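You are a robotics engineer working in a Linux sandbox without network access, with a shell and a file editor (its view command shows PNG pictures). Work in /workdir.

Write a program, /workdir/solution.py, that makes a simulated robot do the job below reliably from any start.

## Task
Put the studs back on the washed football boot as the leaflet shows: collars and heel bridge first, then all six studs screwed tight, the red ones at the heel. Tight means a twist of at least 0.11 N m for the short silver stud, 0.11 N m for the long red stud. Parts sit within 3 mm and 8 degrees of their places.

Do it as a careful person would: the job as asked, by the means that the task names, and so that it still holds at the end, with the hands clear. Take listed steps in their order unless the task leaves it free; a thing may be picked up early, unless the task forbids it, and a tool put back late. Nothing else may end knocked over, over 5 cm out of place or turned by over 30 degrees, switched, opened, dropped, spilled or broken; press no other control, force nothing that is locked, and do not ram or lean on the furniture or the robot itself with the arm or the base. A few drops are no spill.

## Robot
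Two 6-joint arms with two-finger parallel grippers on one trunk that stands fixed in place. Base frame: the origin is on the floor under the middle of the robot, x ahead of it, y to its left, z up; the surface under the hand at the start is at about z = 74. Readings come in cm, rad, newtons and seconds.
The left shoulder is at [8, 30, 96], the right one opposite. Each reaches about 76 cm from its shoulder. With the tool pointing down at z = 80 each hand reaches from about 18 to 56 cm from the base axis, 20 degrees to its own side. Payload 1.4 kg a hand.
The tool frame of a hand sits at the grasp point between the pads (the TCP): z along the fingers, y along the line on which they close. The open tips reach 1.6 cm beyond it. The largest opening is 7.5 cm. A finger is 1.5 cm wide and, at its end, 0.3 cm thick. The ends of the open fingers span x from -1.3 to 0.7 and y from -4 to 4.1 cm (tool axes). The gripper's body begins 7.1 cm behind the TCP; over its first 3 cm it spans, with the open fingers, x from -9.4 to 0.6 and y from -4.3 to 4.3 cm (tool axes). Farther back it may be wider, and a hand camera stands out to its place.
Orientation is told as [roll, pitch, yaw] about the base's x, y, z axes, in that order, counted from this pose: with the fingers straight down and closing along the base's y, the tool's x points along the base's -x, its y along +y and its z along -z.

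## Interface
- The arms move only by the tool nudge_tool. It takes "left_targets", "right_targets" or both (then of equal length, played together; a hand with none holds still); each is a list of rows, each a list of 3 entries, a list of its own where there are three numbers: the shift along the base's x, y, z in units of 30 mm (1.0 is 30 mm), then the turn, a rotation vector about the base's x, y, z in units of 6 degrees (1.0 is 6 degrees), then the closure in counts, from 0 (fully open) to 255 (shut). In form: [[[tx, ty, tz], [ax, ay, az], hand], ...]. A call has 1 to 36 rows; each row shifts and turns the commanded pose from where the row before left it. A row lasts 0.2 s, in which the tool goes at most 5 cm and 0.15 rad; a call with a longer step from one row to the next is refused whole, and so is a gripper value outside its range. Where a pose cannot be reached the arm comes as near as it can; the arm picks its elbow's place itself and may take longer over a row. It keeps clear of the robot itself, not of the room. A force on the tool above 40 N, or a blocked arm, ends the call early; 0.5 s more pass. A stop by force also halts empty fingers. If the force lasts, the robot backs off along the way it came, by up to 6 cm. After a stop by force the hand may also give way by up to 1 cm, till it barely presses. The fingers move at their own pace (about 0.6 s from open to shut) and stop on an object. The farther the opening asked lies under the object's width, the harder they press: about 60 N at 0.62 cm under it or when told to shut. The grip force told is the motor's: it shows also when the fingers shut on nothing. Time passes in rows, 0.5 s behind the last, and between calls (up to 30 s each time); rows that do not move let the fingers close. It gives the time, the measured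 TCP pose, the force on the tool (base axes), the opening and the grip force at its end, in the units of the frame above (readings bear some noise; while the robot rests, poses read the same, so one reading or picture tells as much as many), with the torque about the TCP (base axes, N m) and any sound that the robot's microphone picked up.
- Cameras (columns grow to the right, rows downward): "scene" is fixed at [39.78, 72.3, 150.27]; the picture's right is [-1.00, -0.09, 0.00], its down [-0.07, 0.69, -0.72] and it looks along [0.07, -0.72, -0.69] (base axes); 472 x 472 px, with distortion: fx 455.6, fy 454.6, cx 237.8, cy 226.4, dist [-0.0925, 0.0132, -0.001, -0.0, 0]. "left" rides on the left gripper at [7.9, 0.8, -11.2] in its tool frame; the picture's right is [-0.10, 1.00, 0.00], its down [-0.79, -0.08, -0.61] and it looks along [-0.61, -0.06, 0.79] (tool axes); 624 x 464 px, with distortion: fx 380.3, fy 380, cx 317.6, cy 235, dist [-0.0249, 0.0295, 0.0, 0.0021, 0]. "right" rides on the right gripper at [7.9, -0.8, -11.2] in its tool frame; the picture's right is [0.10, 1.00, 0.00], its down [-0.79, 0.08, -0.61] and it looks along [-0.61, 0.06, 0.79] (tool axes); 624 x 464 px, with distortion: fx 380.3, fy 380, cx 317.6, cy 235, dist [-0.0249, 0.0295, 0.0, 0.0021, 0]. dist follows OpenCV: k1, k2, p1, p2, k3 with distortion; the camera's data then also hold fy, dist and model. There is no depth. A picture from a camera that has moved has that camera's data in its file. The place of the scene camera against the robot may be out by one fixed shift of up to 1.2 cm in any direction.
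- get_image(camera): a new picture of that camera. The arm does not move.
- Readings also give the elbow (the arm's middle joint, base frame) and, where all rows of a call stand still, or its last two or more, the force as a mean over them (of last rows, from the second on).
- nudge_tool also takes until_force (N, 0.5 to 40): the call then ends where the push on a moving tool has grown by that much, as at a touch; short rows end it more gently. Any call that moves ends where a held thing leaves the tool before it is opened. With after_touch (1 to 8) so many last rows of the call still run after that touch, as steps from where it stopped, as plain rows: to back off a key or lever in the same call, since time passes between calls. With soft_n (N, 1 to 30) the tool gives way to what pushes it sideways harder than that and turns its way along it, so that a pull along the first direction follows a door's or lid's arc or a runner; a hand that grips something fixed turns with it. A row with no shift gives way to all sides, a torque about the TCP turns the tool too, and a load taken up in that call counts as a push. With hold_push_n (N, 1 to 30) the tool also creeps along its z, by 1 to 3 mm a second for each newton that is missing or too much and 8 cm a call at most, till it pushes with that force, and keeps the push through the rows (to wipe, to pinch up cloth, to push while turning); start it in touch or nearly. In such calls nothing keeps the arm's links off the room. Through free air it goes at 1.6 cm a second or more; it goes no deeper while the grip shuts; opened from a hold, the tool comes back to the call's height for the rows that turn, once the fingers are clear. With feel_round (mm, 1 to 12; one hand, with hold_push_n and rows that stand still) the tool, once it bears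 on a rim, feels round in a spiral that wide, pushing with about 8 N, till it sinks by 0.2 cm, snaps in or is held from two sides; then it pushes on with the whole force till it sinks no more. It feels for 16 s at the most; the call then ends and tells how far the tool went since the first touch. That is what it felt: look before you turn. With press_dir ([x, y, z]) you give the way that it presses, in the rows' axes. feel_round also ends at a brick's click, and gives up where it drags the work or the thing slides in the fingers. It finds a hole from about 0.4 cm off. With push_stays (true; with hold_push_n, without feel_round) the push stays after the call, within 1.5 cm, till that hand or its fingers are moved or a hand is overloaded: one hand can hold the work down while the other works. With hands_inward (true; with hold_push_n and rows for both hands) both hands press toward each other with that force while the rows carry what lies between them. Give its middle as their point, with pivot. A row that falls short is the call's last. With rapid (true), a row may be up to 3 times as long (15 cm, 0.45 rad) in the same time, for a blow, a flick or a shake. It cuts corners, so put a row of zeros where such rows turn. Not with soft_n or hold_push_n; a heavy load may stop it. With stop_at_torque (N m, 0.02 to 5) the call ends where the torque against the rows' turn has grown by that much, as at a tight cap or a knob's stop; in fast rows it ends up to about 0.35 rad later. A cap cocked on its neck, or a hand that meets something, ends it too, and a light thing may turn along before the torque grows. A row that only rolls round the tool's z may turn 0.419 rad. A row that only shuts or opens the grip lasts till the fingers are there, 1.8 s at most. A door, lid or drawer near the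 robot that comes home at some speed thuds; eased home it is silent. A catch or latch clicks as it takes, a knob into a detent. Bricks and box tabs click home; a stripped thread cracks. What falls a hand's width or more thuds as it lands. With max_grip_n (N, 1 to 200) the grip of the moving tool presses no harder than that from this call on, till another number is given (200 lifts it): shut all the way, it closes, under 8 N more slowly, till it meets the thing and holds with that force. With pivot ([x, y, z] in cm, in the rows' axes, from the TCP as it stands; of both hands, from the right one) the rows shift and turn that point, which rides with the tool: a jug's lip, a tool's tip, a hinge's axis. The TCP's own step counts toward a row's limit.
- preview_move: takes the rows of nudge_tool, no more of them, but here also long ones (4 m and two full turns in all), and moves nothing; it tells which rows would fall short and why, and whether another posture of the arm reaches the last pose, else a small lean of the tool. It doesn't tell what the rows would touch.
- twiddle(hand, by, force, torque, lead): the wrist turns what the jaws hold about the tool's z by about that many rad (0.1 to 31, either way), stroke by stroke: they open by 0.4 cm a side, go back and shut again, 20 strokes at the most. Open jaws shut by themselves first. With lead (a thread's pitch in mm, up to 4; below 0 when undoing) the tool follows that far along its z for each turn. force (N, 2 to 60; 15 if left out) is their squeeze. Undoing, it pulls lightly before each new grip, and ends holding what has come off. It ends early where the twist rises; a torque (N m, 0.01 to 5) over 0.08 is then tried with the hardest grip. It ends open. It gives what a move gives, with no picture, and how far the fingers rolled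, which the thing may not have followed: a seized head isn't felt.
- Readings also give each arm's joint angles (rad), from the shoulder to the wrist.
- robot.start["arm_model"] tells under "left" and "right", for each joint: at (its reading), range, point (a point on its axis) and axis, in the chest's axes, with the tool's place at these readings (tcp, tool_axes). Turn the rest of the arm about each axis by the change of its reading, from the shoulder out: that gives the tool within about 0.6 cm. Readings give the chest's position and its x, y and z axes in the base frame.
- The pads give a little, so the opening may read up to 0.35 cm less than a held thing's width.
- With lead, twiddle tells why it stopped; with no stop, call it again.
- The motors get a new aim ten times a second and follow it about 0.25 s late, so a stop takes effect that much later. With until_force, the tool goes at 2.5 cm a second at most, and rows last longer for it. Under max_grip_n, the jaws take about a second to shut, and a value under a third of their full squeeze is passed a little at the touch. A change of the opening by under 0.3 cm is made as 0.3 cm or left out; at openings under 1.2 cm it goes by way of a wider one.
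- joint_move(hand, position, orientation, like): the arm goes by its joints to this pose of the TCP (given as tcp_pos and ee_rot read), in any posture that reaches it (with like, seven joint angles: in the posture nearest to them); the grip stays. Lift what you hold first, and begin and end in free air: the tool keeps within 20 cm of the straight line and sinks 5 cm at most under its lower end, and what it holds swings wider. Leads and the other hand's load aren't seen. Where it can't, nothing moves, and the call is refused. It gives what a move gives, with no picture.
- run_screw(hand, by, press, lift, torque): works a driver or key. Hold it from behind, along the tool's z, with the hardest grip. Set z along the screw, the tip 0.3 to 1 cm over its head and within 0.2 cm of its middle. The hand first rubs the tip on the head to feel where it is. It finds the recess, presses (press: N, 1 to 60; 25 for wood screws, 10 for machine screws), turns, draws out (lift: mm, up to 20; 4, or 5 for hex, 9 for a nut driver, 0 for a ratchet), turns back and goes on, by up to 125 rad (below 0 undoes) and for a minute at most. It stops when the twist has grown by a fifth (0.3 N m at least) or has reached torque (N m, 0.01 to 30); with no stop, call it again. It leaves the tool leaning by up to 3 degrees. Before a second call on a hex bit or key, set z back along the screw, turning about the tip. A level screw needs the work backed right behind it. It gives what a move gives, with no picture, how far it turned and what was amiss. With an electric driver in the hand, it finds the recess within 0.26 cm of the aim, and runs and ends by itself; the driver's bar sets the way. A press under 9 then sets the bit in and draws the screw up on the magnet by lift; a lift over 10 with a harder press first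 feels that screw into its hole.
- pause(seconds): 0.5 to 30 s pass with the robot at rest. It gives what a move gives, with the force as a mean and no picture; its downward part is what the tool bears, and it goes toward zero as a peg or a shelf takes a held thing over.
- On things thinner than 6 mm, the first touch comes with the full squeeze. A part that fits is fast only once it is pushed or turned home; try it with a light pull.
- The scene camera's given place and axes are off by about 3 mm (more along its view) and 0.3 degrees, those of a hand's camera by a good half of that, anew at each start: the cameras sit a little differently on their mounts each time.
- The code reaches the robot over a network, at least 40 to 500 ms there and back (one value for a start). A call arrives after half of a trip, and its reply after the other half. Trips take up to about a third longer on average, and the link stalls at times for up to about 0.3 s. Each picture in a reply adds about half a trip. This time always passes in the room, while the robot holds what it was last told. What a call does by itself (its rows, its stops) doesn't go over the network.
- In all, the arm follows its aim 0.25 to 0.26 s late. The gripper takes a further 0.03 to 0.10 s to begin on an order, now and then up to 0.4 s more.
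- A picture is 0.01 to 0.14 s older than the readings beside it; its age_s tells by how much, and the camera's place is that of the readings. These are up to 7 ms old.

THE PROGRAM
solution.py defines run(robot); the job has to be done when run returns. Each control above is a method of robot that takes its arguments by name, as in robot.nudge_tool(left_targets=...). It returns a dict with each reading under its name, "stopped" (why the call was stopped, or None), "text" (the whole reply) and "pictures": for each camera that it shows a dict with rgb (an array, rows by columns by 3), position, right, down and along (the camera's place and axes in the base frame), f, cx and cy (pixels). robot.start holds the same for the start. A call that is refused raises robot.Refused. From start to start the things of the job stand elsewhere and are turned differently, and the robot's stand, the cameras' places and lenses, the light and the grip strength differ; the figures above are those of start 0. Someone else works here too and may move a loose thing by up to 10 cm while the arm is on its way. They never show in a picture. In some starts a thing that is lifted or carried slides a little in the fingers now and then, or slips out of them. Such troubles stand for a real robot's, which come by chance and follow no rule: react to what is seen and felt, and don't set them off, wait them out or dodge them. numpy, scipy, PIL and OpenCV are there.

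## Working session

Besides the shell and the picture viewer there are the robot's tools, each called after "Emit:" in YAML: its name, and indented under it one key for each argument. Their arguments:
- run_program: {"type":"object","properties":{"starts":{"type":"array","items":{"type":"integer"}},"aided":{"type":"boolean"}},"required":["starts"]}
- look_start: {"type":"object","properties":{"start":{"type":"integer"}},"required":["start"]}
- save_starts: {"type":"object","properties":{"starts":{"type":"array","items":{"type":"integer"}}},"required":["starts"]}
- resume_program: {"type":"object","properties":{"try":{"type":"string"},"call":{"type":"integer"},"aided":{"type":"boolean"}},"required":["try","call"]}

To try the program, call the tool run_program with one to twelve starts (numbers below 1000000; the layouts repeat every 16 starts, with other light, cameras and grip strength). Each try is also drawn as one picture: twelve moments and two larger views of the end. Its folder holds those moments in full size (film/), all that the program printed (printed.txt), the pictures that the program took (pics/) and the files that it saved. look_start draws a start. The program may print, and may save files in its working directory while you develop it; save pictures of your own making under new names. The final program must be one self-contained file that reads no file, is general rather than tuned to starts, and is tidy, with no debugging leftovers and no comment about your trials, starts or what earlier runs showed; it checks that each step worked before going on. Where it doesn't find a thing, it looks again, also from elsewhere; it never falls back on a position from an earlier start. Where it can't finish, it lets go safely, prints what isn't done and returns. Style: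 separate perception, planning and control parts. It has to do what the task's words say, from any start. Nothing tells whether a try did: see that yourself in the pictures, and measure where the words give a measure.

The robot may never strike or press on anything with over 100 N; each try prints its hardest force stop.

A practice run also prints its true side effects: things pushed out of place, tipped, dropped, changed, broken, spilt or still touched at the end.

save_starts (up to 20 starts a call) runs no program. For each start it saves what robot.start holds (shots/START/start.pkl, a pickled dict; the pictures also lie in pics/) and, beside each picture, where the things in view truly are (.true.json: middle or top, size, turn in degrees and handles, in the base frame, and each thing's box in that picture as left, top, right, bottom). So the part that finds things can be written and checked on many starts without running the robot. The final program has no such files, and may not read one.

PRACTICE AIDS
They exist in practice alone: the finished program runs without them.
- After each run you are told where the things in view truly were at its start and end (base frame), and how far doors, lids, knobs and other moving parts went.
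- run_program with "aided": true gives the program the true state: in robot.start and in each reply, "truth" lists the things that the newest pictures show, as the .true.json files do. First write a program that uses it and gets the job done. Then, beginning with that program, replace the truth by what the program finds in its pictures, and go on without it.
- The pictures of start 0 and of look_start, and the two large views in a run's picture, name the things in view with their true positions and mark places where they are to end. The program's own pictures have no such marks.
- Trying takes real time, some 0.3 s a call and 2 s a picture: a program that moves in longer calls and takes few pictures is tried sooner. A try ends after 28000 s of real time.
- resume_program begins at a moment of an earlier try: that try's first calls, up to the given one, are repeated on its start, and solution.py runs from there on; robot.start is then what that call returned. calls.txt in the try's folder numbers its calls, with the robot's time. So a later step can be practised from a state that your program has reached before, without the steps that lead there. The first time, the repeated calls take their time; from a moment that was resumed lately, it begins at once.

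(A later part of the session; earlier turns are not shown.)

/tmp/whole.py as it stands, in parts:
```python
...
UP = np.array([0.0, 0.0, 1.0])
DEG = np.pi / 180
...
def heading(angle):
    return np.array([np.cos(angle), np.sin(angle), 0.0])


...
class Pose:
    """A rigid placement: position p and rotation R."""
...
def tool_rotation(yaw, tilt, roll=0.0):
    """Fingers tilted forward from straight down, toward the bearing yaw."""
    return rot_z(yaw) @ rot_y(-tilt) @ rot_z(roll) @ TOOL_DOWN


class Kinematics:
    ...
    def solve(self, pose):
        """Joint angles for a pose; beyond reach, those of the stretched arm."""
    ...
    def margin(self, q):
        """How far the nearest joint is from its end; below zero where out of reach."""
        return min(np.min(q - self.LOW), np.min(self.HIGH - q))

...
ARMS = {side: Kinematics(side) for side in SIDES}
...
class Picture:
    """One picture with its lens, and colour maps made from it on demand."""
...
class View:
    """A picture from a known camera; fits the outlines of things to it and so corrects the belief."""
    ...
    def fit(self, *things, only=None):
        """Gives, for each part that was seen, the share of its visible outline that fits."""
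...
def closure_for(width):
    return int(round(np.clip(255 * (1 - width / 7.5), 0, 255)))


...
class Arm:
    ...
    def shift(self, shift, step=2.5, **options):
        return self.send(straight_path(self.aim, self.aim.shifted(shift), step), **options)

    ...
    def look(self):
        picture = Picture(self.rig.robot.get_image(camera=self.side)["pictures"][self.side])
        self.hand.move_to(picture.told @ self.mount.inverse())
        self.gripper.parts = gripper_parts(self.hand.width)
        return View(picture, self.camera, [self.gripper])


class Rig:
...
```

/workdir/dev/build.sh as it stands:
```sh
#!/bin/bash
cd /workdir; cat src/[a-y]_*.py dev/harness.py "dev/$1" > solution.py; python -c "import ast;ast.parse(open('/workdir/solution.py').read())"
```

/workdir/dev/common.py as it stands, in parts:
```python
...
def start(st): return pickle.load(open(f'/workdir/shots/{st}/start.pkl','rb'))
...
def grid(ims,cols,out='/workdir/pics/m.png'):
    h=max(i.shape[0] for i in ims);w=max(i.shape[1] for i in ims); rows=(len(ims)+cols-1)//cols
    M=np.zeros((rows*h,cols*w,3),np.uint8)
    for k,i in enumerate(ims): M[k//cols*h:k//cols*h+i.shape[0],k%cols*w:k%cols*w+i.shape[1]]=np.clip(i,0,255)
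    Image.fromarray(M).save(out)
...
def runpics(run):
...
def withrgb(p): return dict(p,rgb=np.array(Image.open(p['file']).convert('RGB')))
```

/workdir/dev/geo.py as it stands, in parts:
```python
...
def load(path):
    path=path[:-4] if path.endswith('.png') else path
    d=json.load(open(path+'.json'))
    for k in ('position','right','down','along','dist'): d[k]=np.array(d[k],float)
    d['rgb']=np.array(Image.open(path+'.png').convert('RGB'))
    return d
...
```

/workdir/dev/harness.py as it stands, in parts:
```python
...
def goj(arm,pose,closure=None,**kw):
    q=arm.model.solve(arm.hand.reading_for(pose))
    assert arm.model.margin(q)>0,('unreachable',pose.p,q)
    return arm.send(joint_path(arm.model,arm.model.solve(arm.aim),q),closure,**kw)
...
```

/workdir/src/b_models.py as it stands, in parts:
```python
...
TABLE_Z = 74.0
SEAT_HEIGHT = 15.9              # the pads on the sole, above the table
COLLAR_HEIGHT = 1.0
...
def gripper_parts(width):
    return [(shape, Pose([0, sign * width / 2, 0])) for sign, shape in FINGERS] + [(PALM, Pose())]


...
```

View /workdir/pics/m.png

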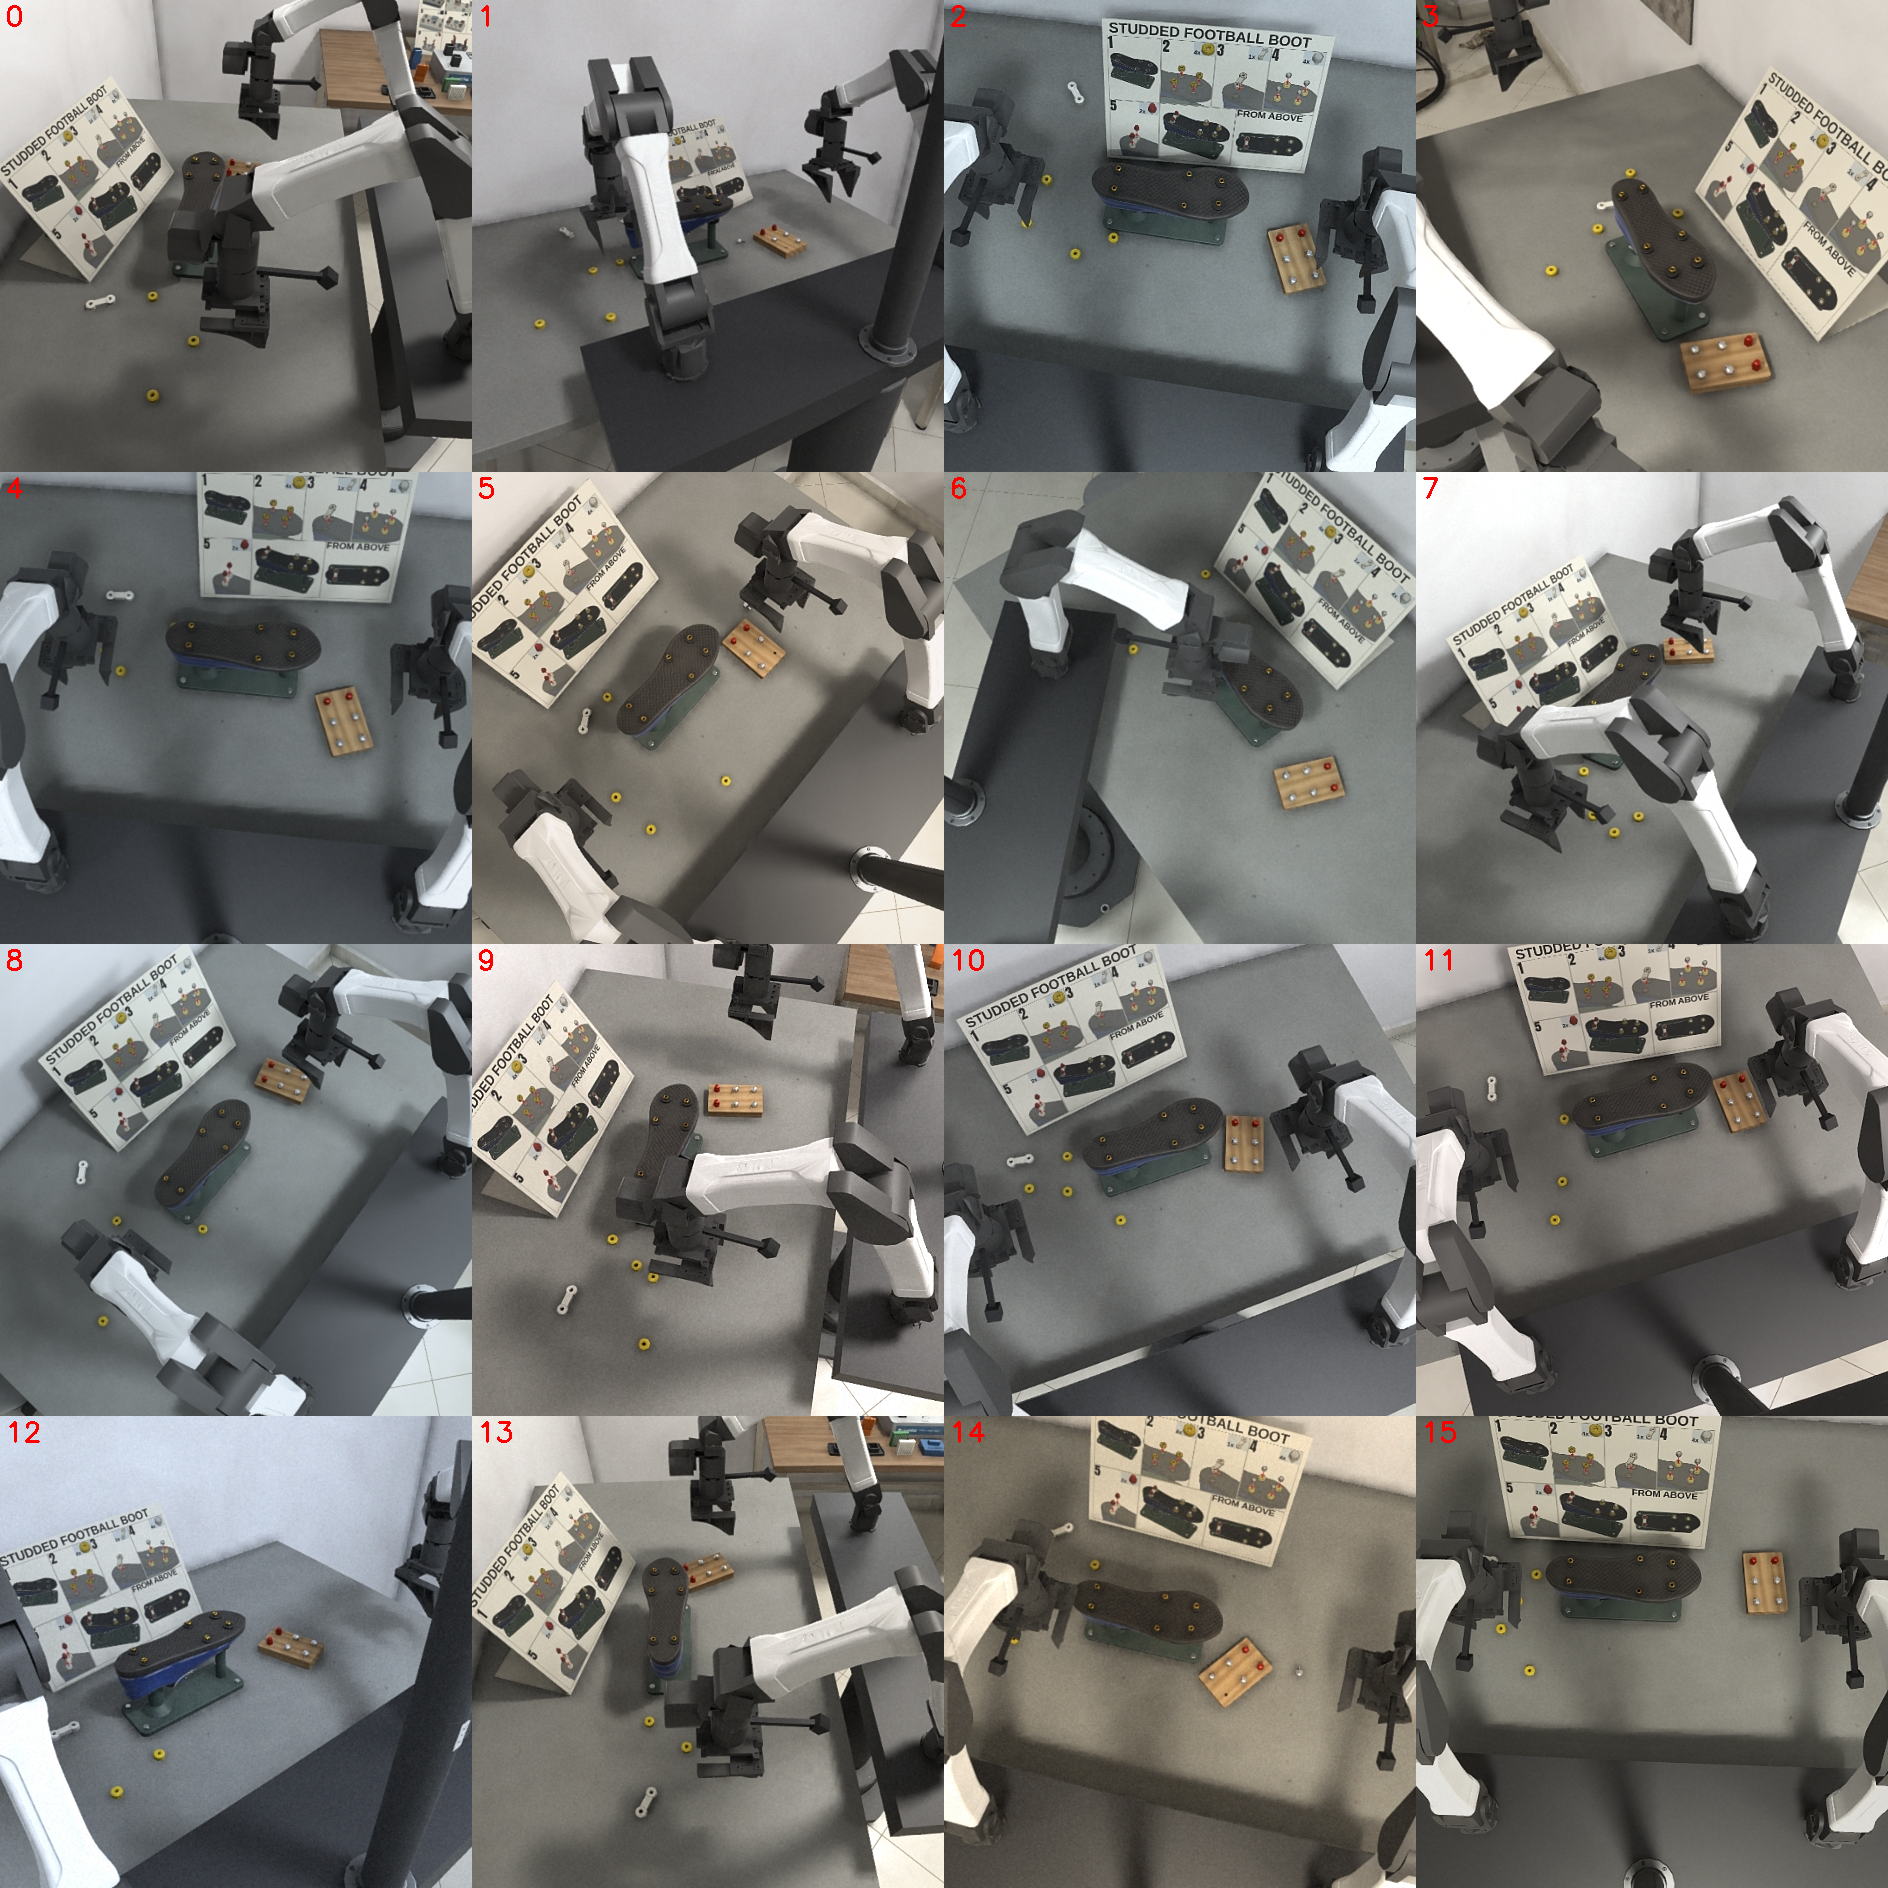

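```bash
cd /workdir/dev; python - <<'E'
from common import *
K=ARMS['left']
for z in (96,100,104,108,112):
    row=[]
    for r in (14,18,22,26,30,34,38,42):
        ok=[t for t in range(-40,50,2) if K.margin(K.solve(Pose([6+r,30,z],tool_rotation(0,t*DEG))))>0.04]
        row.append('%d:%s'%(r,min(ok) if ok else None))
    print(z,row)
for st in range(16):
    T={}
    for k in range(st,100,16):
        for f in glob.glob(f'../shots/{k}/pics/*.true.json'):
            for t in json.load(open(f))['things']: T[(t['name'],round(t['centre'][0]),round(t['centre'][1]))]=t
    print(st,' | '.join('%s %.1f,%.1f,%.1f y%d t%d'%(t['name'].split()[-1][:4],*t['centre'],t['yaw'],t['tilt']) for k,t in sorted(T.items()) if t['name']=='leaflet' or t['tilt']))
print(start(0)['arm_model']['left'])
E
```

```text
96 ['14:-20', '18:-18', '22:-16', '26:-12', '30:-10', '34:-6', '38:0', '42:4']
100 ['14:0', '18:-4', '22:-4', '26:-4', '30:0', '34:2', '38:6', '42:10']
104 ['14:14', '18:10', '22:6', '26:6', '30:8', '34:10', '38:14', '42:18']
108 ['14:28', '18:20', '22:18', '26:16', '30:16', '34:18', '38:20', '42:24']
112 ['14:38', '18:32', '22:28', '26:26', '30:24', '34:26', '38:28', '42:30']
0 
1 stud 50.0,-5.5,74.7 y152 t90
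2 leaf 72.0,-2.7,87.3 y-86 t0
3 
4 leaf 77.8,-7.2,87.3 y-86 t0
5 stud 51.6,-31.6,74.7 y78 t90
6 leaf 56.7,59.0,87.3 y-42 t0
7 leaf 74.2,-10.6,87.3 y-100 t0
8 leaf 78.1,-9.7,87.3 y-95 t0
9 
10 
11 leaf 75.0,-5.9,87.3 y-96 t0
12 
13 leaf 79.8,-12.8,87.3 y-107 t0
14 leaf 80.5,10.3,87.3 y-93 t0 | stud 48.3,-20.0,74.7 y-84 t90
15 leaf 71.6,11.6,87.3 y-91 t0
{'at': [-0.00279, 0.47316, 0.0, 1.62438, 1.04947, 1.57568, -0.00227], 'range': [[-2.58309, 3.01942], [-1.53589, 2.05949], [0.0, 0.0], [0.03491, 3.05433], [-1.53589, 1.53589], [0.03491, 3.10669], [-2.05949, 2.05949]], 'point': [[6.0, 30.0, -4.09], [8.0, 30.0, 0.0], [8.0, 30.0, 0.0], [20.03, 30.04, 23.5], [44.23, 30.11, 16.37], [48.14, 30.12, 8.95], [44.17, 30.13, 5.44]], 'axis': [[0.0, 0.0, -1.0], [-0.0028, 1.0, 0.0], [0.0, 0.0, 0.0], [-0.0028, 1.0, 0.0], [-0.0028, 1.0, 0.0], [1.0, 0.0028, -0.0055], [0.0055, -0.0048, 1.0]], 'slides': [False, False, False, False, False, False, False], 'tcp': [39.69, 30.19, -7.64], 'tool_axes': [[-1.0, -0.0006, 0.0055], [-0.0006, 1.0, 0.0048], [-0.0055, 0.0048, -1.0]]}
```

```bash
cd /workdir; sed -i 's/^SEAT_HEIGHT = 15.9 /SEAT_HEIGHT = 15.3 /' src/b_models.py; cat > dev/x6.py <<'E'
def main(robot):
    rig=Rig(robot)
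    for A in rig.arms.values():
        A.gripper.parts=gripper_parts(7.5); View(Picture(robot.start['pictures'][A.side]),A.camera,[A.gripper]).fit(A.gripper)
        A.shift([0,0,9],closure=closure_for(2))
    for A,s in ((rig.arms['left'],1),(rig.arms['right'],-1)):
        at=lambda a,r=26,z=102,t=4: Pose(A.model.base*[1,1,0]+r*heading(s*a*DEG)+z*UP,tool_rotation(s*a*DEG,t*DEG))
        for a in (-50,-15,20,55):
            goj(A,at(a)); A.look()
        goj(A,at(55,20,100,4))
    robot.get_image(camera='scene')
E
dev/build.sh x6.py
```

```text
(no output)
```

Emit:
run_program:
  starts: [0,1,2,3,4,5,6,7]
  aided: true

```text
start 0: the program ran to its end; ended at 23 s after 21 calls; force stops 0; side effects: none; picture: runs/012_start0/film.png
truly, at the start (base frame, cm): yellow stud collar middle [52.4, 26.4, 74.5], turned 75.0 degrees; yellow stud collar middle [57.7, 38.1, 74.5], turned 165.0 degrees; yellow stud collar middle [44.5, 16.1, 74.5], turned 145.0 degrees; yellow stud collar middle [62.6, 16.6, 74.5], turned -84.0 degrees; white heel bridge middle [73.0, 19.2, 74.5], turned 116.0 degrees; short silver stud middle [42.3, -24.1, 76.0], turned -95.0 degrees; short silver stud middle [41.8, -28.7, 76.0], turned -78.0 degrees; short silver stud middle [46.7, -24.5, 76.0], turned -61.0 degrees; short silver stud middle [46.3, -29.1, 76.0], turned -44.0 degrees; long red stud middle [51.2, -25.0, 76.3], turned -27.0 degrees; long red stud middle [50.8, -29.5, 76.3], turned -10.0 degrees; stud block middle [46.5, -26.8, 75.0], turned -95.0 degrees
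truly, at the end (base frame, cm): yellow stud collar middle [52.4, 26.4, 74.5], turned 75.0 degrees; yellow stud collar middle [57.7, 38.1, 74.5], turned 165.0 degrees; yellow stud collar middle [44.5, 16.1, 74.5], turned 145.0 degrees; yellow stud collar middle [62.6, 16.6, 74.5], turned -84.0 degrees; white heel bridge middle [73.0, 19.2, 74.5], turned 116.0 degrees; short silver stud middle [42.3, -24.1, 76.0], turned -95.0 degrees; short silver stud middle [41.8, -28.7, 76.0], turned -78.0 degrees; short silver stud middle [46.7, -24.5, 76.0], turned -61.0 degrees; short silver stud middle [46.3, -29.1, 76.0], turned -44.0 degrees; long red stud middle [51.2, -25.0, 76.3], turned -27.0 degrees; long red stud middle [50.8, -29.5, 76.3], turned -10.0 degrees; stud block middle [46.5, -26.8, 75.0], turned -95.0 degrees

start 1: the program ran to its end; ended at 22 s after 21 calls; force stops 0; side effects: none; picture: runs/012_start1/film.png
truly, at the start (base frame, cm): yellow stud collar middle [34.6, 35.1, 74.5], turned 16.0 degrees; yellow stud collar middle [38.7, 49.1, 74.5], turned -49.0 degrees; yellow stud collar middle [53.6, 34.7, 74.5], turned -128.0 degrees; yellow stud collar middle [54.5, 27.7, 74.5], turned -51.0 degrees; white heel bridge middle [77.0, 37.6, 74.5], turned -70.0 degrees; short silver stud middle [50.0, -5.5, 74.7], turned 152.0 degrees; short silver stud middle [40.9, -18.1, 76.0], turned -62.0 degrees; short silver stud middle [44.4, -12.7, 76.0], turned -45.0 degrees; short silver stud middle [45.3, -17.2, 76.0], turned -28.0 degrees; long red stud middle [48.8, -11.9, 76.3], turned -11.0 degrees; long red stud middle [49.7, -16.4, 76.3], turned 6.0 degrees; stud block middle [44.8, -15.0, 75.0], turned -79.0 degrees
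truly, at the end (base frame, cm): yellow stud collar middle [34.6, 35.1, 74.5], turned 16.0 degrees; yellow stud collar middle [38.7, 49.1, 74.5], turned -49.0 degrees; yellow stud collar middle [53.6, 34.7, 74.5], turned -128.0 degrees; yellow stud collar middle [54.5, 27.7, 74.5], turned -51.0 degrees; white heel bridge middle [77.0, 37.6, 74.5], turned -70.0 degrees; short silver stud middle [50.0, -5.5, 74.7], turned 152.0 degrees; short silver stud middle [40.9, -18.1, 76.0], turned -62.0 degrees; short silver stud middle [44.4, -12.7, 76.0], turned -45.0 degrees; short silver stud middle [45.3, -17.2, 76.0], turned -28.0 degrees; long red stud middle [48.8, -11.9, 76.3], turned -11.0 degrees; long red stud middle [49.7, -16.4, 76.3], turned 6.0 degrees

start 2: the program ran to its end; ended at 28 s after 21 calls; force stops 0; side effects: none; picture: runs/012_start2/film.png
truly, at the start (base frame, cm): yellow stud collar middle [38.8, 19.6, 74.5], turned -72.0 degrees; yellow stud collar middle [53.8, 29.1, 74.5], turned 114.0 degrees; yellow stud collar middle [43.4, 12.7, 74.5], turned 93.0 degrees; yellow stud collar middle [43.8, 31.0, 74.5], turned 57.0 degrees; white heel bridge middle [75.6, 27.8, 74.5], turned 127.0 degrees; short silver stud middle [39.5, -23.7, 76.0], turned -68.0 degrees; short silver stud middle [41.3, -27.9, 76.0], turned -51.0 degrees; short silver stud middle [43.7, -22.0, 76.0], turned -34.0 degrees; short silver stud middle [45.4, -26.2, 76.0], turned -17.0 degrees; long red stud middle [47.9, -20.3, 76.3], turned 0.0 degrees; long red stud middle [49.6, -24.6, 76.3], turned 17.0 degrees; stud block middle [44.6, -24.1, 75.0], turned -68.0 degrees; leaflet middle [72.0, -2.7, 87.3], turned -86.0 degrees
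truly, at the end (base frame, cm): yellow stud collar middle [38.8, 19.6, 74.5], turned -72.0 degrees; yellow stud collar middle [53.8, 29.1, 74.5], turned 114.0 degrees; yellow stud collar middle [43.4, 12.7, 74.5], turned 93.0 degrees; yellow stud collar middle [43.8, 31.0, 74.5], turned 57.0 degrees; white heel bridge middle [75.6, 27.8, 74.5], turned 127.0 degrees; short silver stud middle [39.5, -23.7, 76.0], turned -68.0 degrees; short silver stud middle [41.3, -27.9, 76.0], turned -51.0 degrees; short silver stud middle [43.7, -22.0, 76.0], turned -34.0 degrees; short silver stud middle [45.4, -26.2, 76.0], turned -17.0 degrees; long red stud middle [47.9, -20.3, 76.3], turned 0.0 degrees; long red stud middle [49.6, -24.6, 76.3], turned 17.0 degrees; stud block middle [44.6, -24.1, 75.0], turned -68.0 degrees

start 3: the program ran to its end; ended at 28 s after 21 calls; force stops 0; side effects: none; picture: runs/012_start3/film.png
truly, at the start (base frame, cm): yellow stud collar middle [34.0, -16.4, 74.5], turned -95.0 degrees; yellow stud collar middle [45.8, -10.2, 74.5], turned 93.0 degrees; yellow stud collar middle [62.0, -13.3, 74.5], turned 42.0 degrees; yellow stud collar middle [58.6, 2.3, 74.5], turned -158.0 degrees; white heel bridge middle [51.0, -4.9, 74.5], turned -99.0 degrees; short silver stud middle [48.8, -43.9, 76.0], turned -106.0 degrees; short silver stud middle [47.5, -48.4, 76.0], turned -89.0 degrees; short silver stud middle [53.1, -45.2, 76.0], turned -72.0 degrees; short silver stud middle [51.8, -49.6, 76.0], turned -55.0 degrees; long red stud middle [57.4, -46.5, 76.3], turned -38.0 degrees; long red stud middle [56.1, -50.9, 76.3], turned -21.0 degrees; stud block middle [52.5, -47.4, 75.0], turned -106.0 degrees
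truly, at the end (base frame, cm): yellow stud collar middle [34.0, -16.4, 74.5], turned -95.0 degrees; yellow stud collar middle [45.8, -10.2, 74.5], turned 93.0 degrees; yellow stud collar middle [62.0, -13.3, 74.5], turned 42.0 degrees; yellow stud collar middle [58.6, 2.3, 74.5], turned -158.0 degrees; white heel bridge middle [51.0, -4.9, 74.5], turned -99.0 degrees; short silver stud middle [48.8, -43.9, 76.0], turned -106.0 degrees; short silver stud middle [47.5, -48.4, 76.0], turned -89.0 degrees; short silver stud middle [53.1, -45.2, 76.0], turned -72.0 degrees; short silver stud middle [51.8, -49.6, 76.0], turned -55.0 degrees; long red stud middle [57.4, -46.5, 76.3], turned -38.0 degrees; long red stud middle [56.1, -50.9, 76.3], turned -21.0 degrees; stud block middle [52.5, -47.4, 75.0], turned -106.0 degrees

start 4: the program ran to its end; ended at 29 s after 21 calls; force stops 0; side effects: none; picture: runs/012_start4/film.png
truly, at the start (base frame, cm): yellow stud collar middle [47.4, 27.5, 74.5], turned -7.0 degrees; yellow stud collar middle [47.4, 41.1, 74.5], turned 165.0 degrees; yellow stud collar middle [51.7, 31.7, 74.5], turned -17.0 degrees; white heel bridge middle [65.3, 30.9, 74.5], turned 5.0 degrees; short silver stud middle [35.9, -18.5, 76.0], turned -71.0 degrees; short silver stud middle [37.4, -22.9, 76.0], turned -54.0 degrees; short silver stud middle [40.2, -17.1, 76.0], turned -37.0 degrees; short silver stud middle [41.7, -21.4, 76.0], turned -20.0 degrees; long red stud middle [44.4, -15.6, 76.3], turned -3.0 degrees; long red stud middle [45.9, -19.9, 76.3], turned 14.0 degrees; stud block middle [40.9, -19.2, 75.0], turned -71.0 degrees; leaflet middle [77.8, -7.2, 87.3], turned -86.0 degrees
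truly, at the end (base frame, cm): yellow stud collar middle [47.4, 27.5, 74.5], turned -7.0 degrees; yellow stud collar middle [47.4, 41.1, 74.5], turned 165.0 degrees; yellow stud collar middle [51.7, 31.7, 74.5], turned -17.0 degrees; white heel bridge middle [65.3, 30.9, 74.5], turned 5.0 degrees; short silver stud middle [35.9, -18.5, 76.0], turned -71.0 degrees; short silver stud middle [37.4, -22.9, 76.0], turned -54.0 degrees; short silver stud middle [40.2, -17.1, 76.0], turned -37.0 degrees; short silver stud middle [41.7, -21.4, 76.0], turned -20.0 degrees; long red stud middle [44.4, -15.6, 76.3], turned -3.0 degrees; long red stud middle [45.9, -19.9, 76.3], turned 14.0 degrees; stud block middle [40.9, -19.2, 75.0], turned -71.0 degrees

start 5: the program ran to its end; ended at 21 s after 21 calls; force stops 0; side effects: none; picture: runs/012_start5/film.png
truly, at the start (base frame, cm): yellow stud collar middle [28.2, 4.3, 74.5], turned 68.0 degrees; yellow stud collar middle [33.8, 23.0, 74.5], turned -116.0 degrees; yellow stud collar middle [61.6, 7.5, 74.5], turned 49.0 degrees; yellow stud collar middle [44.3, 23.0, 74.5], turned -73.0 degrees; white heel bridge middle [61.6, 15.1, 74.5], turned 30.0 degrees; short silver stud middle [38.9, -21.3, 76.0], turned -92.0 degrees; short silver stud middle [51.6, -31.6, 74.7], turned 78.0 degrees; short silver stud middle [43.4, -21.5, 76.0], turned -58.0 degrees; short silver stud middle [43.2, -26.1, 76.0], turned -41.0 degrees; long red stud middle [47.9, -21.7, 76.3], turned -24.0 degrees; long red stud middle [47.7, -26.3, 76.3], turned -7.0 degrees; stud block middle [43.3, -23.8, 75.0], turned -92.0 degrees
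truly, at the end (base frame, cm): yellow stud collar middle [28.2, 4.3, 74.5], turned 68.0 degrees; yellow stud collar middle [33.8, 23.0, 74.5], turned -116.0 degrees; yellow stud collar middle [61.6, 7.5, 74.5], turned 49.0 degrees; yellow stud collar middle [44.3, 23.0, 74.5], turned -73.0 degrees; white heel bridge middle [61.6, 15.1, 74.5], turned 30.0 degrees; short silver stud middle [38.9, -21.3, 76.0], turned -92.0 degrees; short silver stud middle [51.6, -31.6, 74.7], turned 78.0 degrees; short silver stud middle [43.4, -21.5, 76.0], turned -58.0 degrees; short silver stud middle [43.2, -26.1, 76.0], turned -41.0 degrees; long red stud middle [47.9, -21.7, 76.3], turned -24.0 degrees; long red stud middle [47.7, -26.3, 76.3], turned -7.0 degrees; stud block middle [43.3, -23.8, 75.0], turned -92.0 degrees

start 6: the program ran to its end; ended at 22 s after 21 calls; force stops 0; side effects: none; picture: runs/012_start6/film.png
truly, at the start (base frame, cm): yellow stud collar middle [19.6, 41.0, 74.5], turned 69.0 degrees; yellow stud collar middle [42.5, 50.3, 74.5], turned -122.0 degrees; yellow stud collar middle [33.2, 63.3, 74.5], turned -70.0 degrees; white heel bridge middle [29.9, 46.2, 74.5], turned -156.0 degrees; short silver stud middle [55.7, 16.3, 76.0], turned -69.0 degrees; short silver stud middle [57.3, 12.0, 76.0], turned -52.0 degrees; short silver stud middle [59.9, 17.9, 76.0], turned -35.0 degrees; short silver stud middle [61.5, 13.6, 76.0], turned -18.0 degrees; long red stud middle [64.1, 19.5, 76.3], turned -1.0 degrees; long red stud middle [65.7, 15.2, 76.3], turned 16.0 degrees; stud block middle [60.7, 15.7, 75.0], turned -69.0 degrees; leaflet middle [56.7, 59.0, 87.3], turned -42.0 degrees; black drip cup middle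 [61.2, -63.6, 75.0], turned -140.0 degrees
truly, at the end (base frame, cm): yellow stud collar middle [19.6, 41.0, 74.5], turned 69.0 degrees; yellow stud collar middle [30.1, 53.8, 74.5], turned 21.0 degrees; yellow stud collar middle [42.5, 50.3, 74.5], turned -122.0 degrees; yellow stud collar middle [33.2, 63.3, 74.5], turned -70.0 degrees; white heel bridge middle [29.9, 46.2, 74.5], turned -156.0 degrees; short silver stud middle [55.7, 16.3, 76.0], turned -69.0 degrees; short silver stud middle [57.3, 12.0, 76.0], turned -52.0 degrees; short silver stud middle [59.9, 17.9, 76.0], turned -35.0 degrees; short silver stud middle [61.5, 13.6, 76.0], turned -18.0 degrees; long red stud middle [64.1, 19.5, 76.3], turned -1.0 degrees; long red stud middle [65.7, 15.2, 76.3], turned 16.0 degrees; leaflet middle [56.7, 59.0, 87.3], turned -42.0 degrees

start 7: the program ran to its end; ended at 20 s after 21 calls; force stops 0; side effects: none; picture: runs/012_start7/film.png
truly, at the start (base frame, cm): yellow stud collar middle [35.1, 13.7, 74.5], turned 6.0 degrees; yellow stud collar middle [43.5, 17.8, 74.5], turned -135.0 degrees; yellow stud collar middle [51.5, 9.0, 74.5], turned -157.0 degrees; yellow stud collar middle [37.5, 19.4, 74.5], turned -68.0 degrees; white heel bridge middle [62.3, 16.4, 74.5], turned -170.0 degrees; short silver stud middle [43.4, -38.6, 76.0], turned -59.0 degrees; short silver stud middle [45.7, -42.6, 76.0], turned -42.0 degrees; short silver stud middle [47.2, -36.4, 76.0], turned -25.0 degrees; long red stud middle [51.1, -34.1, 76.3], turned 9.0 degrees; long red stud middle [53.5, -38.0, 76.3], turned 26.0 degrees; stud block middle [48.4, -38.3, 75.0], turned -59.0 degrees; leaflet middle [74.2, -10.6, 87.3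], turned -100.0 degrees
truly, at the end (base frame, cm): yellow stud collar middle [43.5, 17.8, 74.5], turned -135.0 degrees; yellow stud collar middle [51.5, 9.0, 74.5], turned -157.0 degrees; white heel bridge middle [62.3, 16.4, 74.5], turned -170.0 degrees; short silver stud middle [43.4, -38.6, 76.0], turned -59.0 degrees; short silver stud middle [45.7, -42.6, 76.0], turned -42.0 degrees; short silver stud middle [47.2, -36.4, 76.0], turned -25.0 degrees; short silver stud middle [49.6, -40.3, 76.0], turned -8.0 degrees; long red stud middle [51.1, -34.1, 76.3], turned 9.0 degrees; long red stud middle [53.5, -38.0, 76.3], turned 26.0 degrees; stud block middle [48.4, -38.3, 75.0], turned -59.0 degrees
```

Emit:
run_program:
  starts: [8,9,10,11,12,13,14,15]
  aided: true

```text
start 8: the program ran to its end; ended at 21 s after 21 calls; force stops 0; side effects: none; picture: runs/013_start8/film.png
truly, at the start (base frame, cm): yellow stud collar middle [59.0, 24.9, 74.5], turned -152.0 degrees; yellow stud collar middle [46.2, 43.6, 74.5], turned -119.0 degrees; yellow stud collar middle [42.0, 13.8, 74.5], turned -110.0 degrees; yellow stud collar middle [50.2, 27.0, 74.5], turned 44.0 degrees; white heel bridge middle [73.9, 21.4, 74.5], turned -144.0 degrees; short silver stud middle [45.2, -27.4, 76.0], turned -76.0 degrees; short silver stud middle [46.3, -31.9, 76.0], turned -59.0 degrees; short silver stud middle [49.5, -26.3, 76.0], turned -42.0 degrees; short silver stud middle [50.7, -30.8, 76.0], turned -25.0 degrees; long red stud middle [53.9, -25.2, 76.3], turned -8.0 degrees; long red stud middle [55.0, -29.7, 76.3], turned 9.0 degrees; stud block middle [50.1, -28.5, 75.0], turned -76.0 degrees; leaflet middle [78.1, -9.7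, 87.3], turned -95.0 degrees
truly, at the end (base frame, cm): yellow stud collar middle [59.0, 24.9, 74.5], turned -152.0 degrees; yellow stud collar middle [46.2, 43.6, 74.5], turned -119.0 degrees; yellow stud collar middle [42.0, 13.8, 74.5], turned -110.0 degrees; yellow stud collar middle [50.2, 27.0, 74.5], turned 44.0 degrees; white heel bridge middle [73.9, 21.4, 74.5], turned -144.0 degrees; short silver stud middle [45.2, -27.4, 76.0], turned -76.0 degrees; short silver stud middle [46.3, -31.9, 76.0], turned -59.0 degrees; short silver stud middle [49.5, -26.3, 76.0], turned -42.0 degrees; short silver stud middle [50.7, -30.8, 76.0], turned -25.0 degrees; long red stud middle [53.9, -25.2, 76.3], turned -8.0 degrees; long red stud middle [55.0, -29.7, 76.3], turned 9.0 degrees; stud block middle [50.1, -28.5, 75.0], turned -76.0 degrees

start 9: the program ran to its end; ended at 21 s after 21 calls; force stops 0; side effects: none; picture: runs/013_start9/film.png
truly, at the start (base frame, cm): yellow stud collar middle [55.9, 29.4, 74.5], turned 89.0 degrees; yellow stud collar middle [50.0, 43.9, 74.5], turned 97.0 degrees; yellow stud collar middle [62.4, 25.1, 74.5], turned 43.0 degrees; yellow stud collar middle [52.0, 31.0, 74.5], turned -163.0 degrees; white heel bridge middle [67.0, 39.3, 74.5], turned 174.0 degrees; short silver stud middle [40.2, -14.7, 76.0], turned -79.0 degrees; short silver stud middle [41.1, -19.2, 76.0], turned -62.0 degrees; short silver stud middle [44.6, -13.8, 76.0], turned -45.0 degrees; short silver stud middle [45.5, -18.4, 76.0], turned -28.0 degrees; long red stud middle [49.0, -13.0, 76.3], turned -11.0 degrees; long red stud middle [49.9, -17.5, 76.3], turned 6.0 degrees; stud block middle [45.0, -16.1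, 75.0], turned -79.0 degrees
truly, at the end (base frame, cm): yellow stud collar middle [55.9, 29.4, 74.5], turned 89.0 degrees; yellow stud collar middle [50.0, 43.9, 74.5], turned 97.0 degrees; yellow stud collar middle [62.4, 25.1, 74.5], turned 43.0 degrees; yellow stud collar middle [52.0, 31.0, 74.5], turned -163.0 degrees; white heel bridge middle [67.0, 39.3, 74.5], turned 174.0 degrees; short silver stud middle [40.2, -14.7, 76.0], turned -79.0 degrees; short silver stud middle [41.1, -19.2, 76.0], turned -62.0 degrees; short silver stud middle [44.6, -13.8, 76.0], turned -45.0 degrees; short silver stud middle [45.5, -18.4, 76.0], turned -28.0 degrees; long red stud middle [49.0, -13.0, 76.3], turned -11.0 degrees; long red stud middle [49.9, -17.5, 76.3], turned 6.0 degrees; black drip cup middle [-1.7, -73.3, 75.0], turned 175.0 degrees

start 10: the program ran to its end; ended at 25 s after 21 calls; force stops 0; side effects: none; picture: runs/013_start10/film.png
truly, at the start (base frame, cm): yellow stud collar middle [44.3, 9.0, 74.5], turned 70.0 degrees; yellow stud collar middle [54.3, 18.0, 74.5], turned 164.0 degrees; yellow stud collar middle [62.2, 15.8, 74.5], turned -111.0 degrees; yellow stud collar middle [57.8, 25.8, 74.5], turned -54.0 degrees; white heel bridge middle [64.9, 26.1, 74.5], turned 172.0 degrees; short silver stud middle [48.2, -18.5, 76.0], turned -113.0 degrees; short silver stud middle [46.4, -22.7, 76.0], turned -96.0 degrees; short silver stud middle [52.3, -20.3, 76.0], turned -79.0 degrees; short silver stud middle [50.5, -24.5, 76.0], turned -62.0 degrees; long red stud middle [56.4, -22.0, 76.3], turned -45.0 degrees; long red stud middle [54.6, -26.2, 76.3], turned -28.0 degrees; stud block middle [51.4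, -22.4, 75.0], turned -113.0 degrees
truly, at the end (base frame, cm): yellow stud collar middle [44.3, 9.0, 74.5], turned 70.0 degrees; yellow stud collar middle [54.3, 18.0, 74.5], turned 164.0 degrees; yellow stud collar middle [62.2, 15.8, 74.5], turned -111.0 degrees; yellow stud collar middle [57.8, 25.8, 74.5], turned -54.0 degrees; white heel bridge middle [64.9, 26.1, 74.5], turned 172.0 degrees; short silver stud middle [48.2, -18.5, 76.0], turned -113.0 degrees; short silver stud middle [46.4, -22.7, 76.0], turned -96.0 degrees; short silver stud middle [52.3, -20.3, 76.0], turned -79.0 degrees; short silver stud middle [50.5, -24.5, 76.0], turned -62.0 degrees; long red stud middle [56.4, -22.0, 76.3], turned -45.0 degrees; long red stud middle [54.6, -26.2, 76.3], turned -28.0 degrees

start 11: the program ran to its end; ended at 25 s after 21 calls; force stops 0; side effects: none; picture: runs/013_start11/film.png
truly, at the start (base frame, cm): yellow stud collar middle [34.4, 21.8, 74.5], turned -31.0 degrees; yellow stud collar middle [53.1, 35.2, 74.5], turned -27.0 degrees; yellow stud collar middle [42.1, 18.1, 74.5], turned -71.0 degrees; yellow stud collar middle [56.0, 14.2, 74.5], turned -29.0 degrees; white heel bridge middle [68.3, 28.4, 74.5], turned -101.0 degrees; short silver stud middle [43.7, -22.5, 76.0], turned -89.0 degrees; short silver stud middle [43.8, -27.1, 76.0], turned -72.0 degrees; short silver stud middle [48.2, -22.4, 76.0], turned -55.0 degrees; short silver stud middle [48.3, -27.0, 76.0], turned -38.0 degrees; long red stud middle [52.7, -22.3, 76.3], turned -21.0 degrees; long red stud middle [52.8, -26.9, 76.3], turned -4.0 degrees; stud block middle [48.3, -24.7, 75.0], turned -89.0 degrees; leaflet middle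 [75.0, -5.9, 87.3], turned -96.0 degrees
truly, at the end (base frame, cm): yellow stud collar middle [34.4, 21.8, 74.5], turned -31.0 degrees; yellow stud collar middle [53.1, 35.2, 74.5], turned -27.0 degrees; yellow stud collar middle [42.1, 18.1, 74.5], turned -71.0 degrees; yellow stud collar middle [56.0, 14.2, 74.5], turned -29.0 degrees; white heel bridge middle [68.3, 28.4, 74.5], turned -101.0 degrees; short silver stud middle [43.7, -22.5, 76.0], turned -89.0 degrees; short silver stud middle [43.8, -27.1, 76.0], turned -72.0 degrees; short silver stud middle [48.2, -22.4, 76.0], turned -55.0 degrees; short silver stud middle [48.3, -27.0, 76.0], turned -38.0 degrees; long red stud middle [52.7, -22.3, 76.3], turned -21.0 degrees; long red stud middle [52.8, -26.9, 76.3], turned -4.0 degrees; stud block middle [48.3, -24.7, 75.0], turned -89.0 degrees

start 12: the program ran to its end; ended at 24 s after 21 calls; force stops 0; side effects: none; picture: runs/013_start12/film.png
truly, at the start (base frame, cm): yellow stud collar middle [36.8, 15.6, 74.5], turned -67.0 degrees; yellow stud collar middle [53.1, 26.3, 74.5], turned 59.0 degrees; yellow stud collar middle [39.7, 5.4, 74.5], turned 8.0 degrees; yellow stud collar middle [57.5, 24.2, 74.5], turned -6.0 degrees; white heel bridge middle [56.0, 16.7, 74.5], turned -1.0 degrees; short silver stud middle [43.2, -34.8, 76.0], turned -69.0 degrees; short silver stud middle [44.8, -39.1, 76.0], turned -52.0 degrees; short silver stud middle [47.4, -33.2, 76.0], turned -35.0 degrees; short silver stud middle [49.0, -37.4, 76.0], turned -18.0 degrees; long red stud middle [51.6, -31.5, 76.3], turned -1.0 degrees; long red stud middle [53.2, -35.8, 76.3], turned 16.0 degrees; stud block middle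 [48.2, -35.3, 75.0], turned -69.0 degrees
truly, at the end (base frame, cm): yellow stud collar middle [39.7, 5.4, 74.5], turned 8.0 degrees; short silver stud middle [43.2, -34.8, 76.0], turned -69.0 degrees; short silver stud middle [44.8, -39.1, 76.0], turned -52.0 degrees; short silver stud middle [47.4, -33.2, 76.0], turned -35.0 degrees; short silver stud middle [49.0, -37.4, 76.0], turned -18.0 degrees; long red stud middle [51.6, -31.5, 76.3], turned -1.0 degrees; long red stud middle [53.2, -35.8, 76.3], turned 16.0 degrees; stud block middle [48.2, -35.3, 75.0], turned -69.0 degrees

start 13: the program ran to its end; ended at 21 s after 21 calls; force stops 0; side effects: none; picture: runs/013_start13/film.png
truly, at the start (base frame, cm): yellow stud collar middle [45.4, 22.4, 74.5], turned -78.0 degrees; yellow stud collar middle [51.4, 23.0, 74.5], turned -81.0 degrees; yellow stud collar middle [59.1, 17.1, 74.5], turned 92.0 degrees; yellow stud collar middle [43.6, 28.3, 74.5], turned -114.0 degrees; white heel bridge middle [59.0, 33.9, 74.5], turned 153.0 degrees; short silver stud middle [41.2, -24.9, 76.0], turned -66.0 degrees; short silver stud middle [43.1, -29.1, 76.0], turned -49.0 degrees; short silver stud middle [45.3, -23.1, 76.0], turned -32.0 degrees; short silver stud middle [47.2, -27.3, 76.0], turned -15.0 degrees; long red stud middle [49.4, -21.2, 76.3], turned 2.0 degrees; long red stud middle [51.3, -25.4, 76.3], turned 19.0 degrees; stud block middle [46.2, -25.2, 75.0], turned -66.0 degrees; leaflet middle [79.8, -12.8, 87.3], turned -107.0 degrees
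truly, at the end (base frame, cm): yellow stud collar middle [45.4, 22.4, 74.5], turned -78.0 degrees; yellow stud collar middle [51.4, 23.0, 74.5], turned -81.0 degrees; yellow stud collar middle [59.1, 17.1, 74.5], turned 92.0 degrees; yellow stud collar middle [43.6, 28.3, 74.5], turned -114.0 degrees; white heel bridge middle [59.0, 33.9, 74.5], turned 153.0 degrees; short silver stud middle [41.2, -24.9, 76.0], turned -66.0 degrees; short silver stud middle [43.1, -29.1, 76.0], turned -49.0 degrees; short silver stud middle [45.3, -23.1, 76.0], turned -32.0 degrees; short silver stud middle [47.2, -27.3, 76.0], turned -15.0 degrees; long red stud middle [49.4, -21.2, 76.3], turned 2.0 degrees; long red stud middle [51.3, -25.4, 76.3], turned 19.0 degrees; stud block middle [46.2, -25.2, 75.0], turned -66.0 degrees

start 14: the program ran to its end; ended at 26 s after 21 calls; force stops 0; side effects: none; picture: runs/013_start14/film.png
truly, at the start (base frame, cm): yellow stud collar middle [41.6, 39.6, 74.5], turned 118.0 degrees; yellow stud collar middle [61.6, 27.4, 74.5], turned -64.0 degrees; yellow stud collar middle [43.0, 49.6, 74.5], turned -170.0 degrees; white heel bridge middle [67.7, 37.2, 74.5], turned -142.0 degrees; short silver stud middle [42.8, -2.7, 76.0], turned -128.0 degrees; short silver stud middle [48.3, -20.0, 74.7], turned -84.0 degrees; short silver stud middle [46.3, -5.4, 76.0], turned -94.0 degrees; short silver stud middle [43.5, -9.1, 76.0], turned -77.0 degrees; long red stud middle [49.8, -8.2, 76.3], turned -60.0 degrees; long red stud middle [47.0, -11.8, 76.3], turned -43.0 degrees; stud block middle [44.9, -7.2, 75.0], turned -128.0 degrees; leaflet middle [80.5, 10.3, 87.3], turned -93.0 degrees
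truly, at the end (base frame, cm): yellow stud collar middle [41.6, 39.6, 74.5], turned 118.0 degrees; yellow stud collar middle [57.2, 41.9, 74.5], turned -98.0 degrees; yellow stud collar middle [61.6, 27.4, 74.5], turned -64.0 degrees; yellow stud collar middle [43.0, 49.6, 74.5], turned -170.0 degrees; white heel bridge middle [67.7, 37.2, 74.5], turned -142.0 degrees; short silver stud middle [42.8, -2.7, 76.0], turned -128.0 degrees; short silver stud middle [48.3, -20.0, 74.7], turned -84.0 degrees; short silver stud middle [46.3, -5.4, 76.0], turned -94.0 degrees; short silver stud middle [43.5, -9.1, 76.0], turned -77.0 degrees; long red stud middle [49.8, -8.2, 76.3], turned -60.0 degrees; long red stud middle [47.0, -11.8, 76.3], turned -43.0 degrees

start 15: the program ran to its end; ended at 23 s after 21 calls; force stops 0; side effects: none; picture: runs/013_start15/film.png
truly, at the start (base frame, cm): yellow stud collar middle [33.5, 26.0, 74.5], turned 90.0 degrees; yellow stud collar middle [42.1, 32.7, 74.5], turned -157.0 degrees; yellow stud collar middle [54.2, 26.4, 74.5], turned 79.0 degrees; yellow stud collar middle [48.2, 29.9, 74.5], turned -100.0 degrees; white heel bridge middle [57.3, 38.0, 74.5], turned 168.0 degrees; short silver stud middle [49.4, -20.0, 76.0], turned -85.0 degrees; short silver stud middle [49.8, -24.6, 76.0], turned -68.0 degrees; short silver stud middle [53.9, -19.6, 76.0], turned -51.0 degrees; short silver stud middle [54.3, -24.2, 76.0], turned -34.0 degrees; long red stud middle [58.4, -19.2, 76.3], turned -17.0 degrees; long red stud middle [58.8, -23.8, 76.3], turned 0.0 degrees; stud block middle [54.1, -21.9, 75.0], turned -85.0 degrees; leaflet middle [71.6, 11.6, 87.3], turned -91.0 degrees
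truly, at the end (base frame, cm): yellow stud collar middle [33.5, 26.0, 74.5], turned 90.0 degrees; yellow stud collar middle [42.1, 32.7, 74.5], turned -157.0 degrees; yellow stud collar middle [54.2, 26.4, 74.5], turned 79.0 degrees; yellow stud collar middle [48.2, 29.9, 74.5], turned -100.0 degrees; white heel bridge middle [57.3, 38.0, 74.5], turned 168.0 degrees; short silver stud middle [49.4, -20.0, 76.0], turned -85.0 degrees; short silver stud middle [49.8, -24.6, 76.0], turned -68.0 degrees; short silver stud middle [53.9, -19.6, 76.0], turned -51.0 degrees; short silver stud middle [54.3, -24.2, 76.0], turned -34.0 degrees; long red stud middle [58.4, -19.2, 76.3], turned -17.0 degrees; long red stud middle [58.8, -23.8, 76.3], turned 0.0 degrees
```

```bash
cd /workdir/dev; ls ../runs; python - <<'E'
from common import *
ims=[]
for run in ('012_start5','012_start6'):
    for c,p,l,n in runpics(run): 
        im=withrgb(p)['rgb']; ims.append(im if c=='scene' else im[::-1,::-1])
grid(ims[:9]+ims[9:13]+ims[17:],4)
E
```

```text
002_start1
003_start2
005_start2
006_start9
007_start2
008_start2
009_start2
010_start2
011_start2
012_start0
012_start1
012_start2
012_start3
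012_start4
012_start5
012_start6
012_start7
013_start10
013_start11
013_start12
013_start13
013_start14
013_start15
013_start8
013_start9
```

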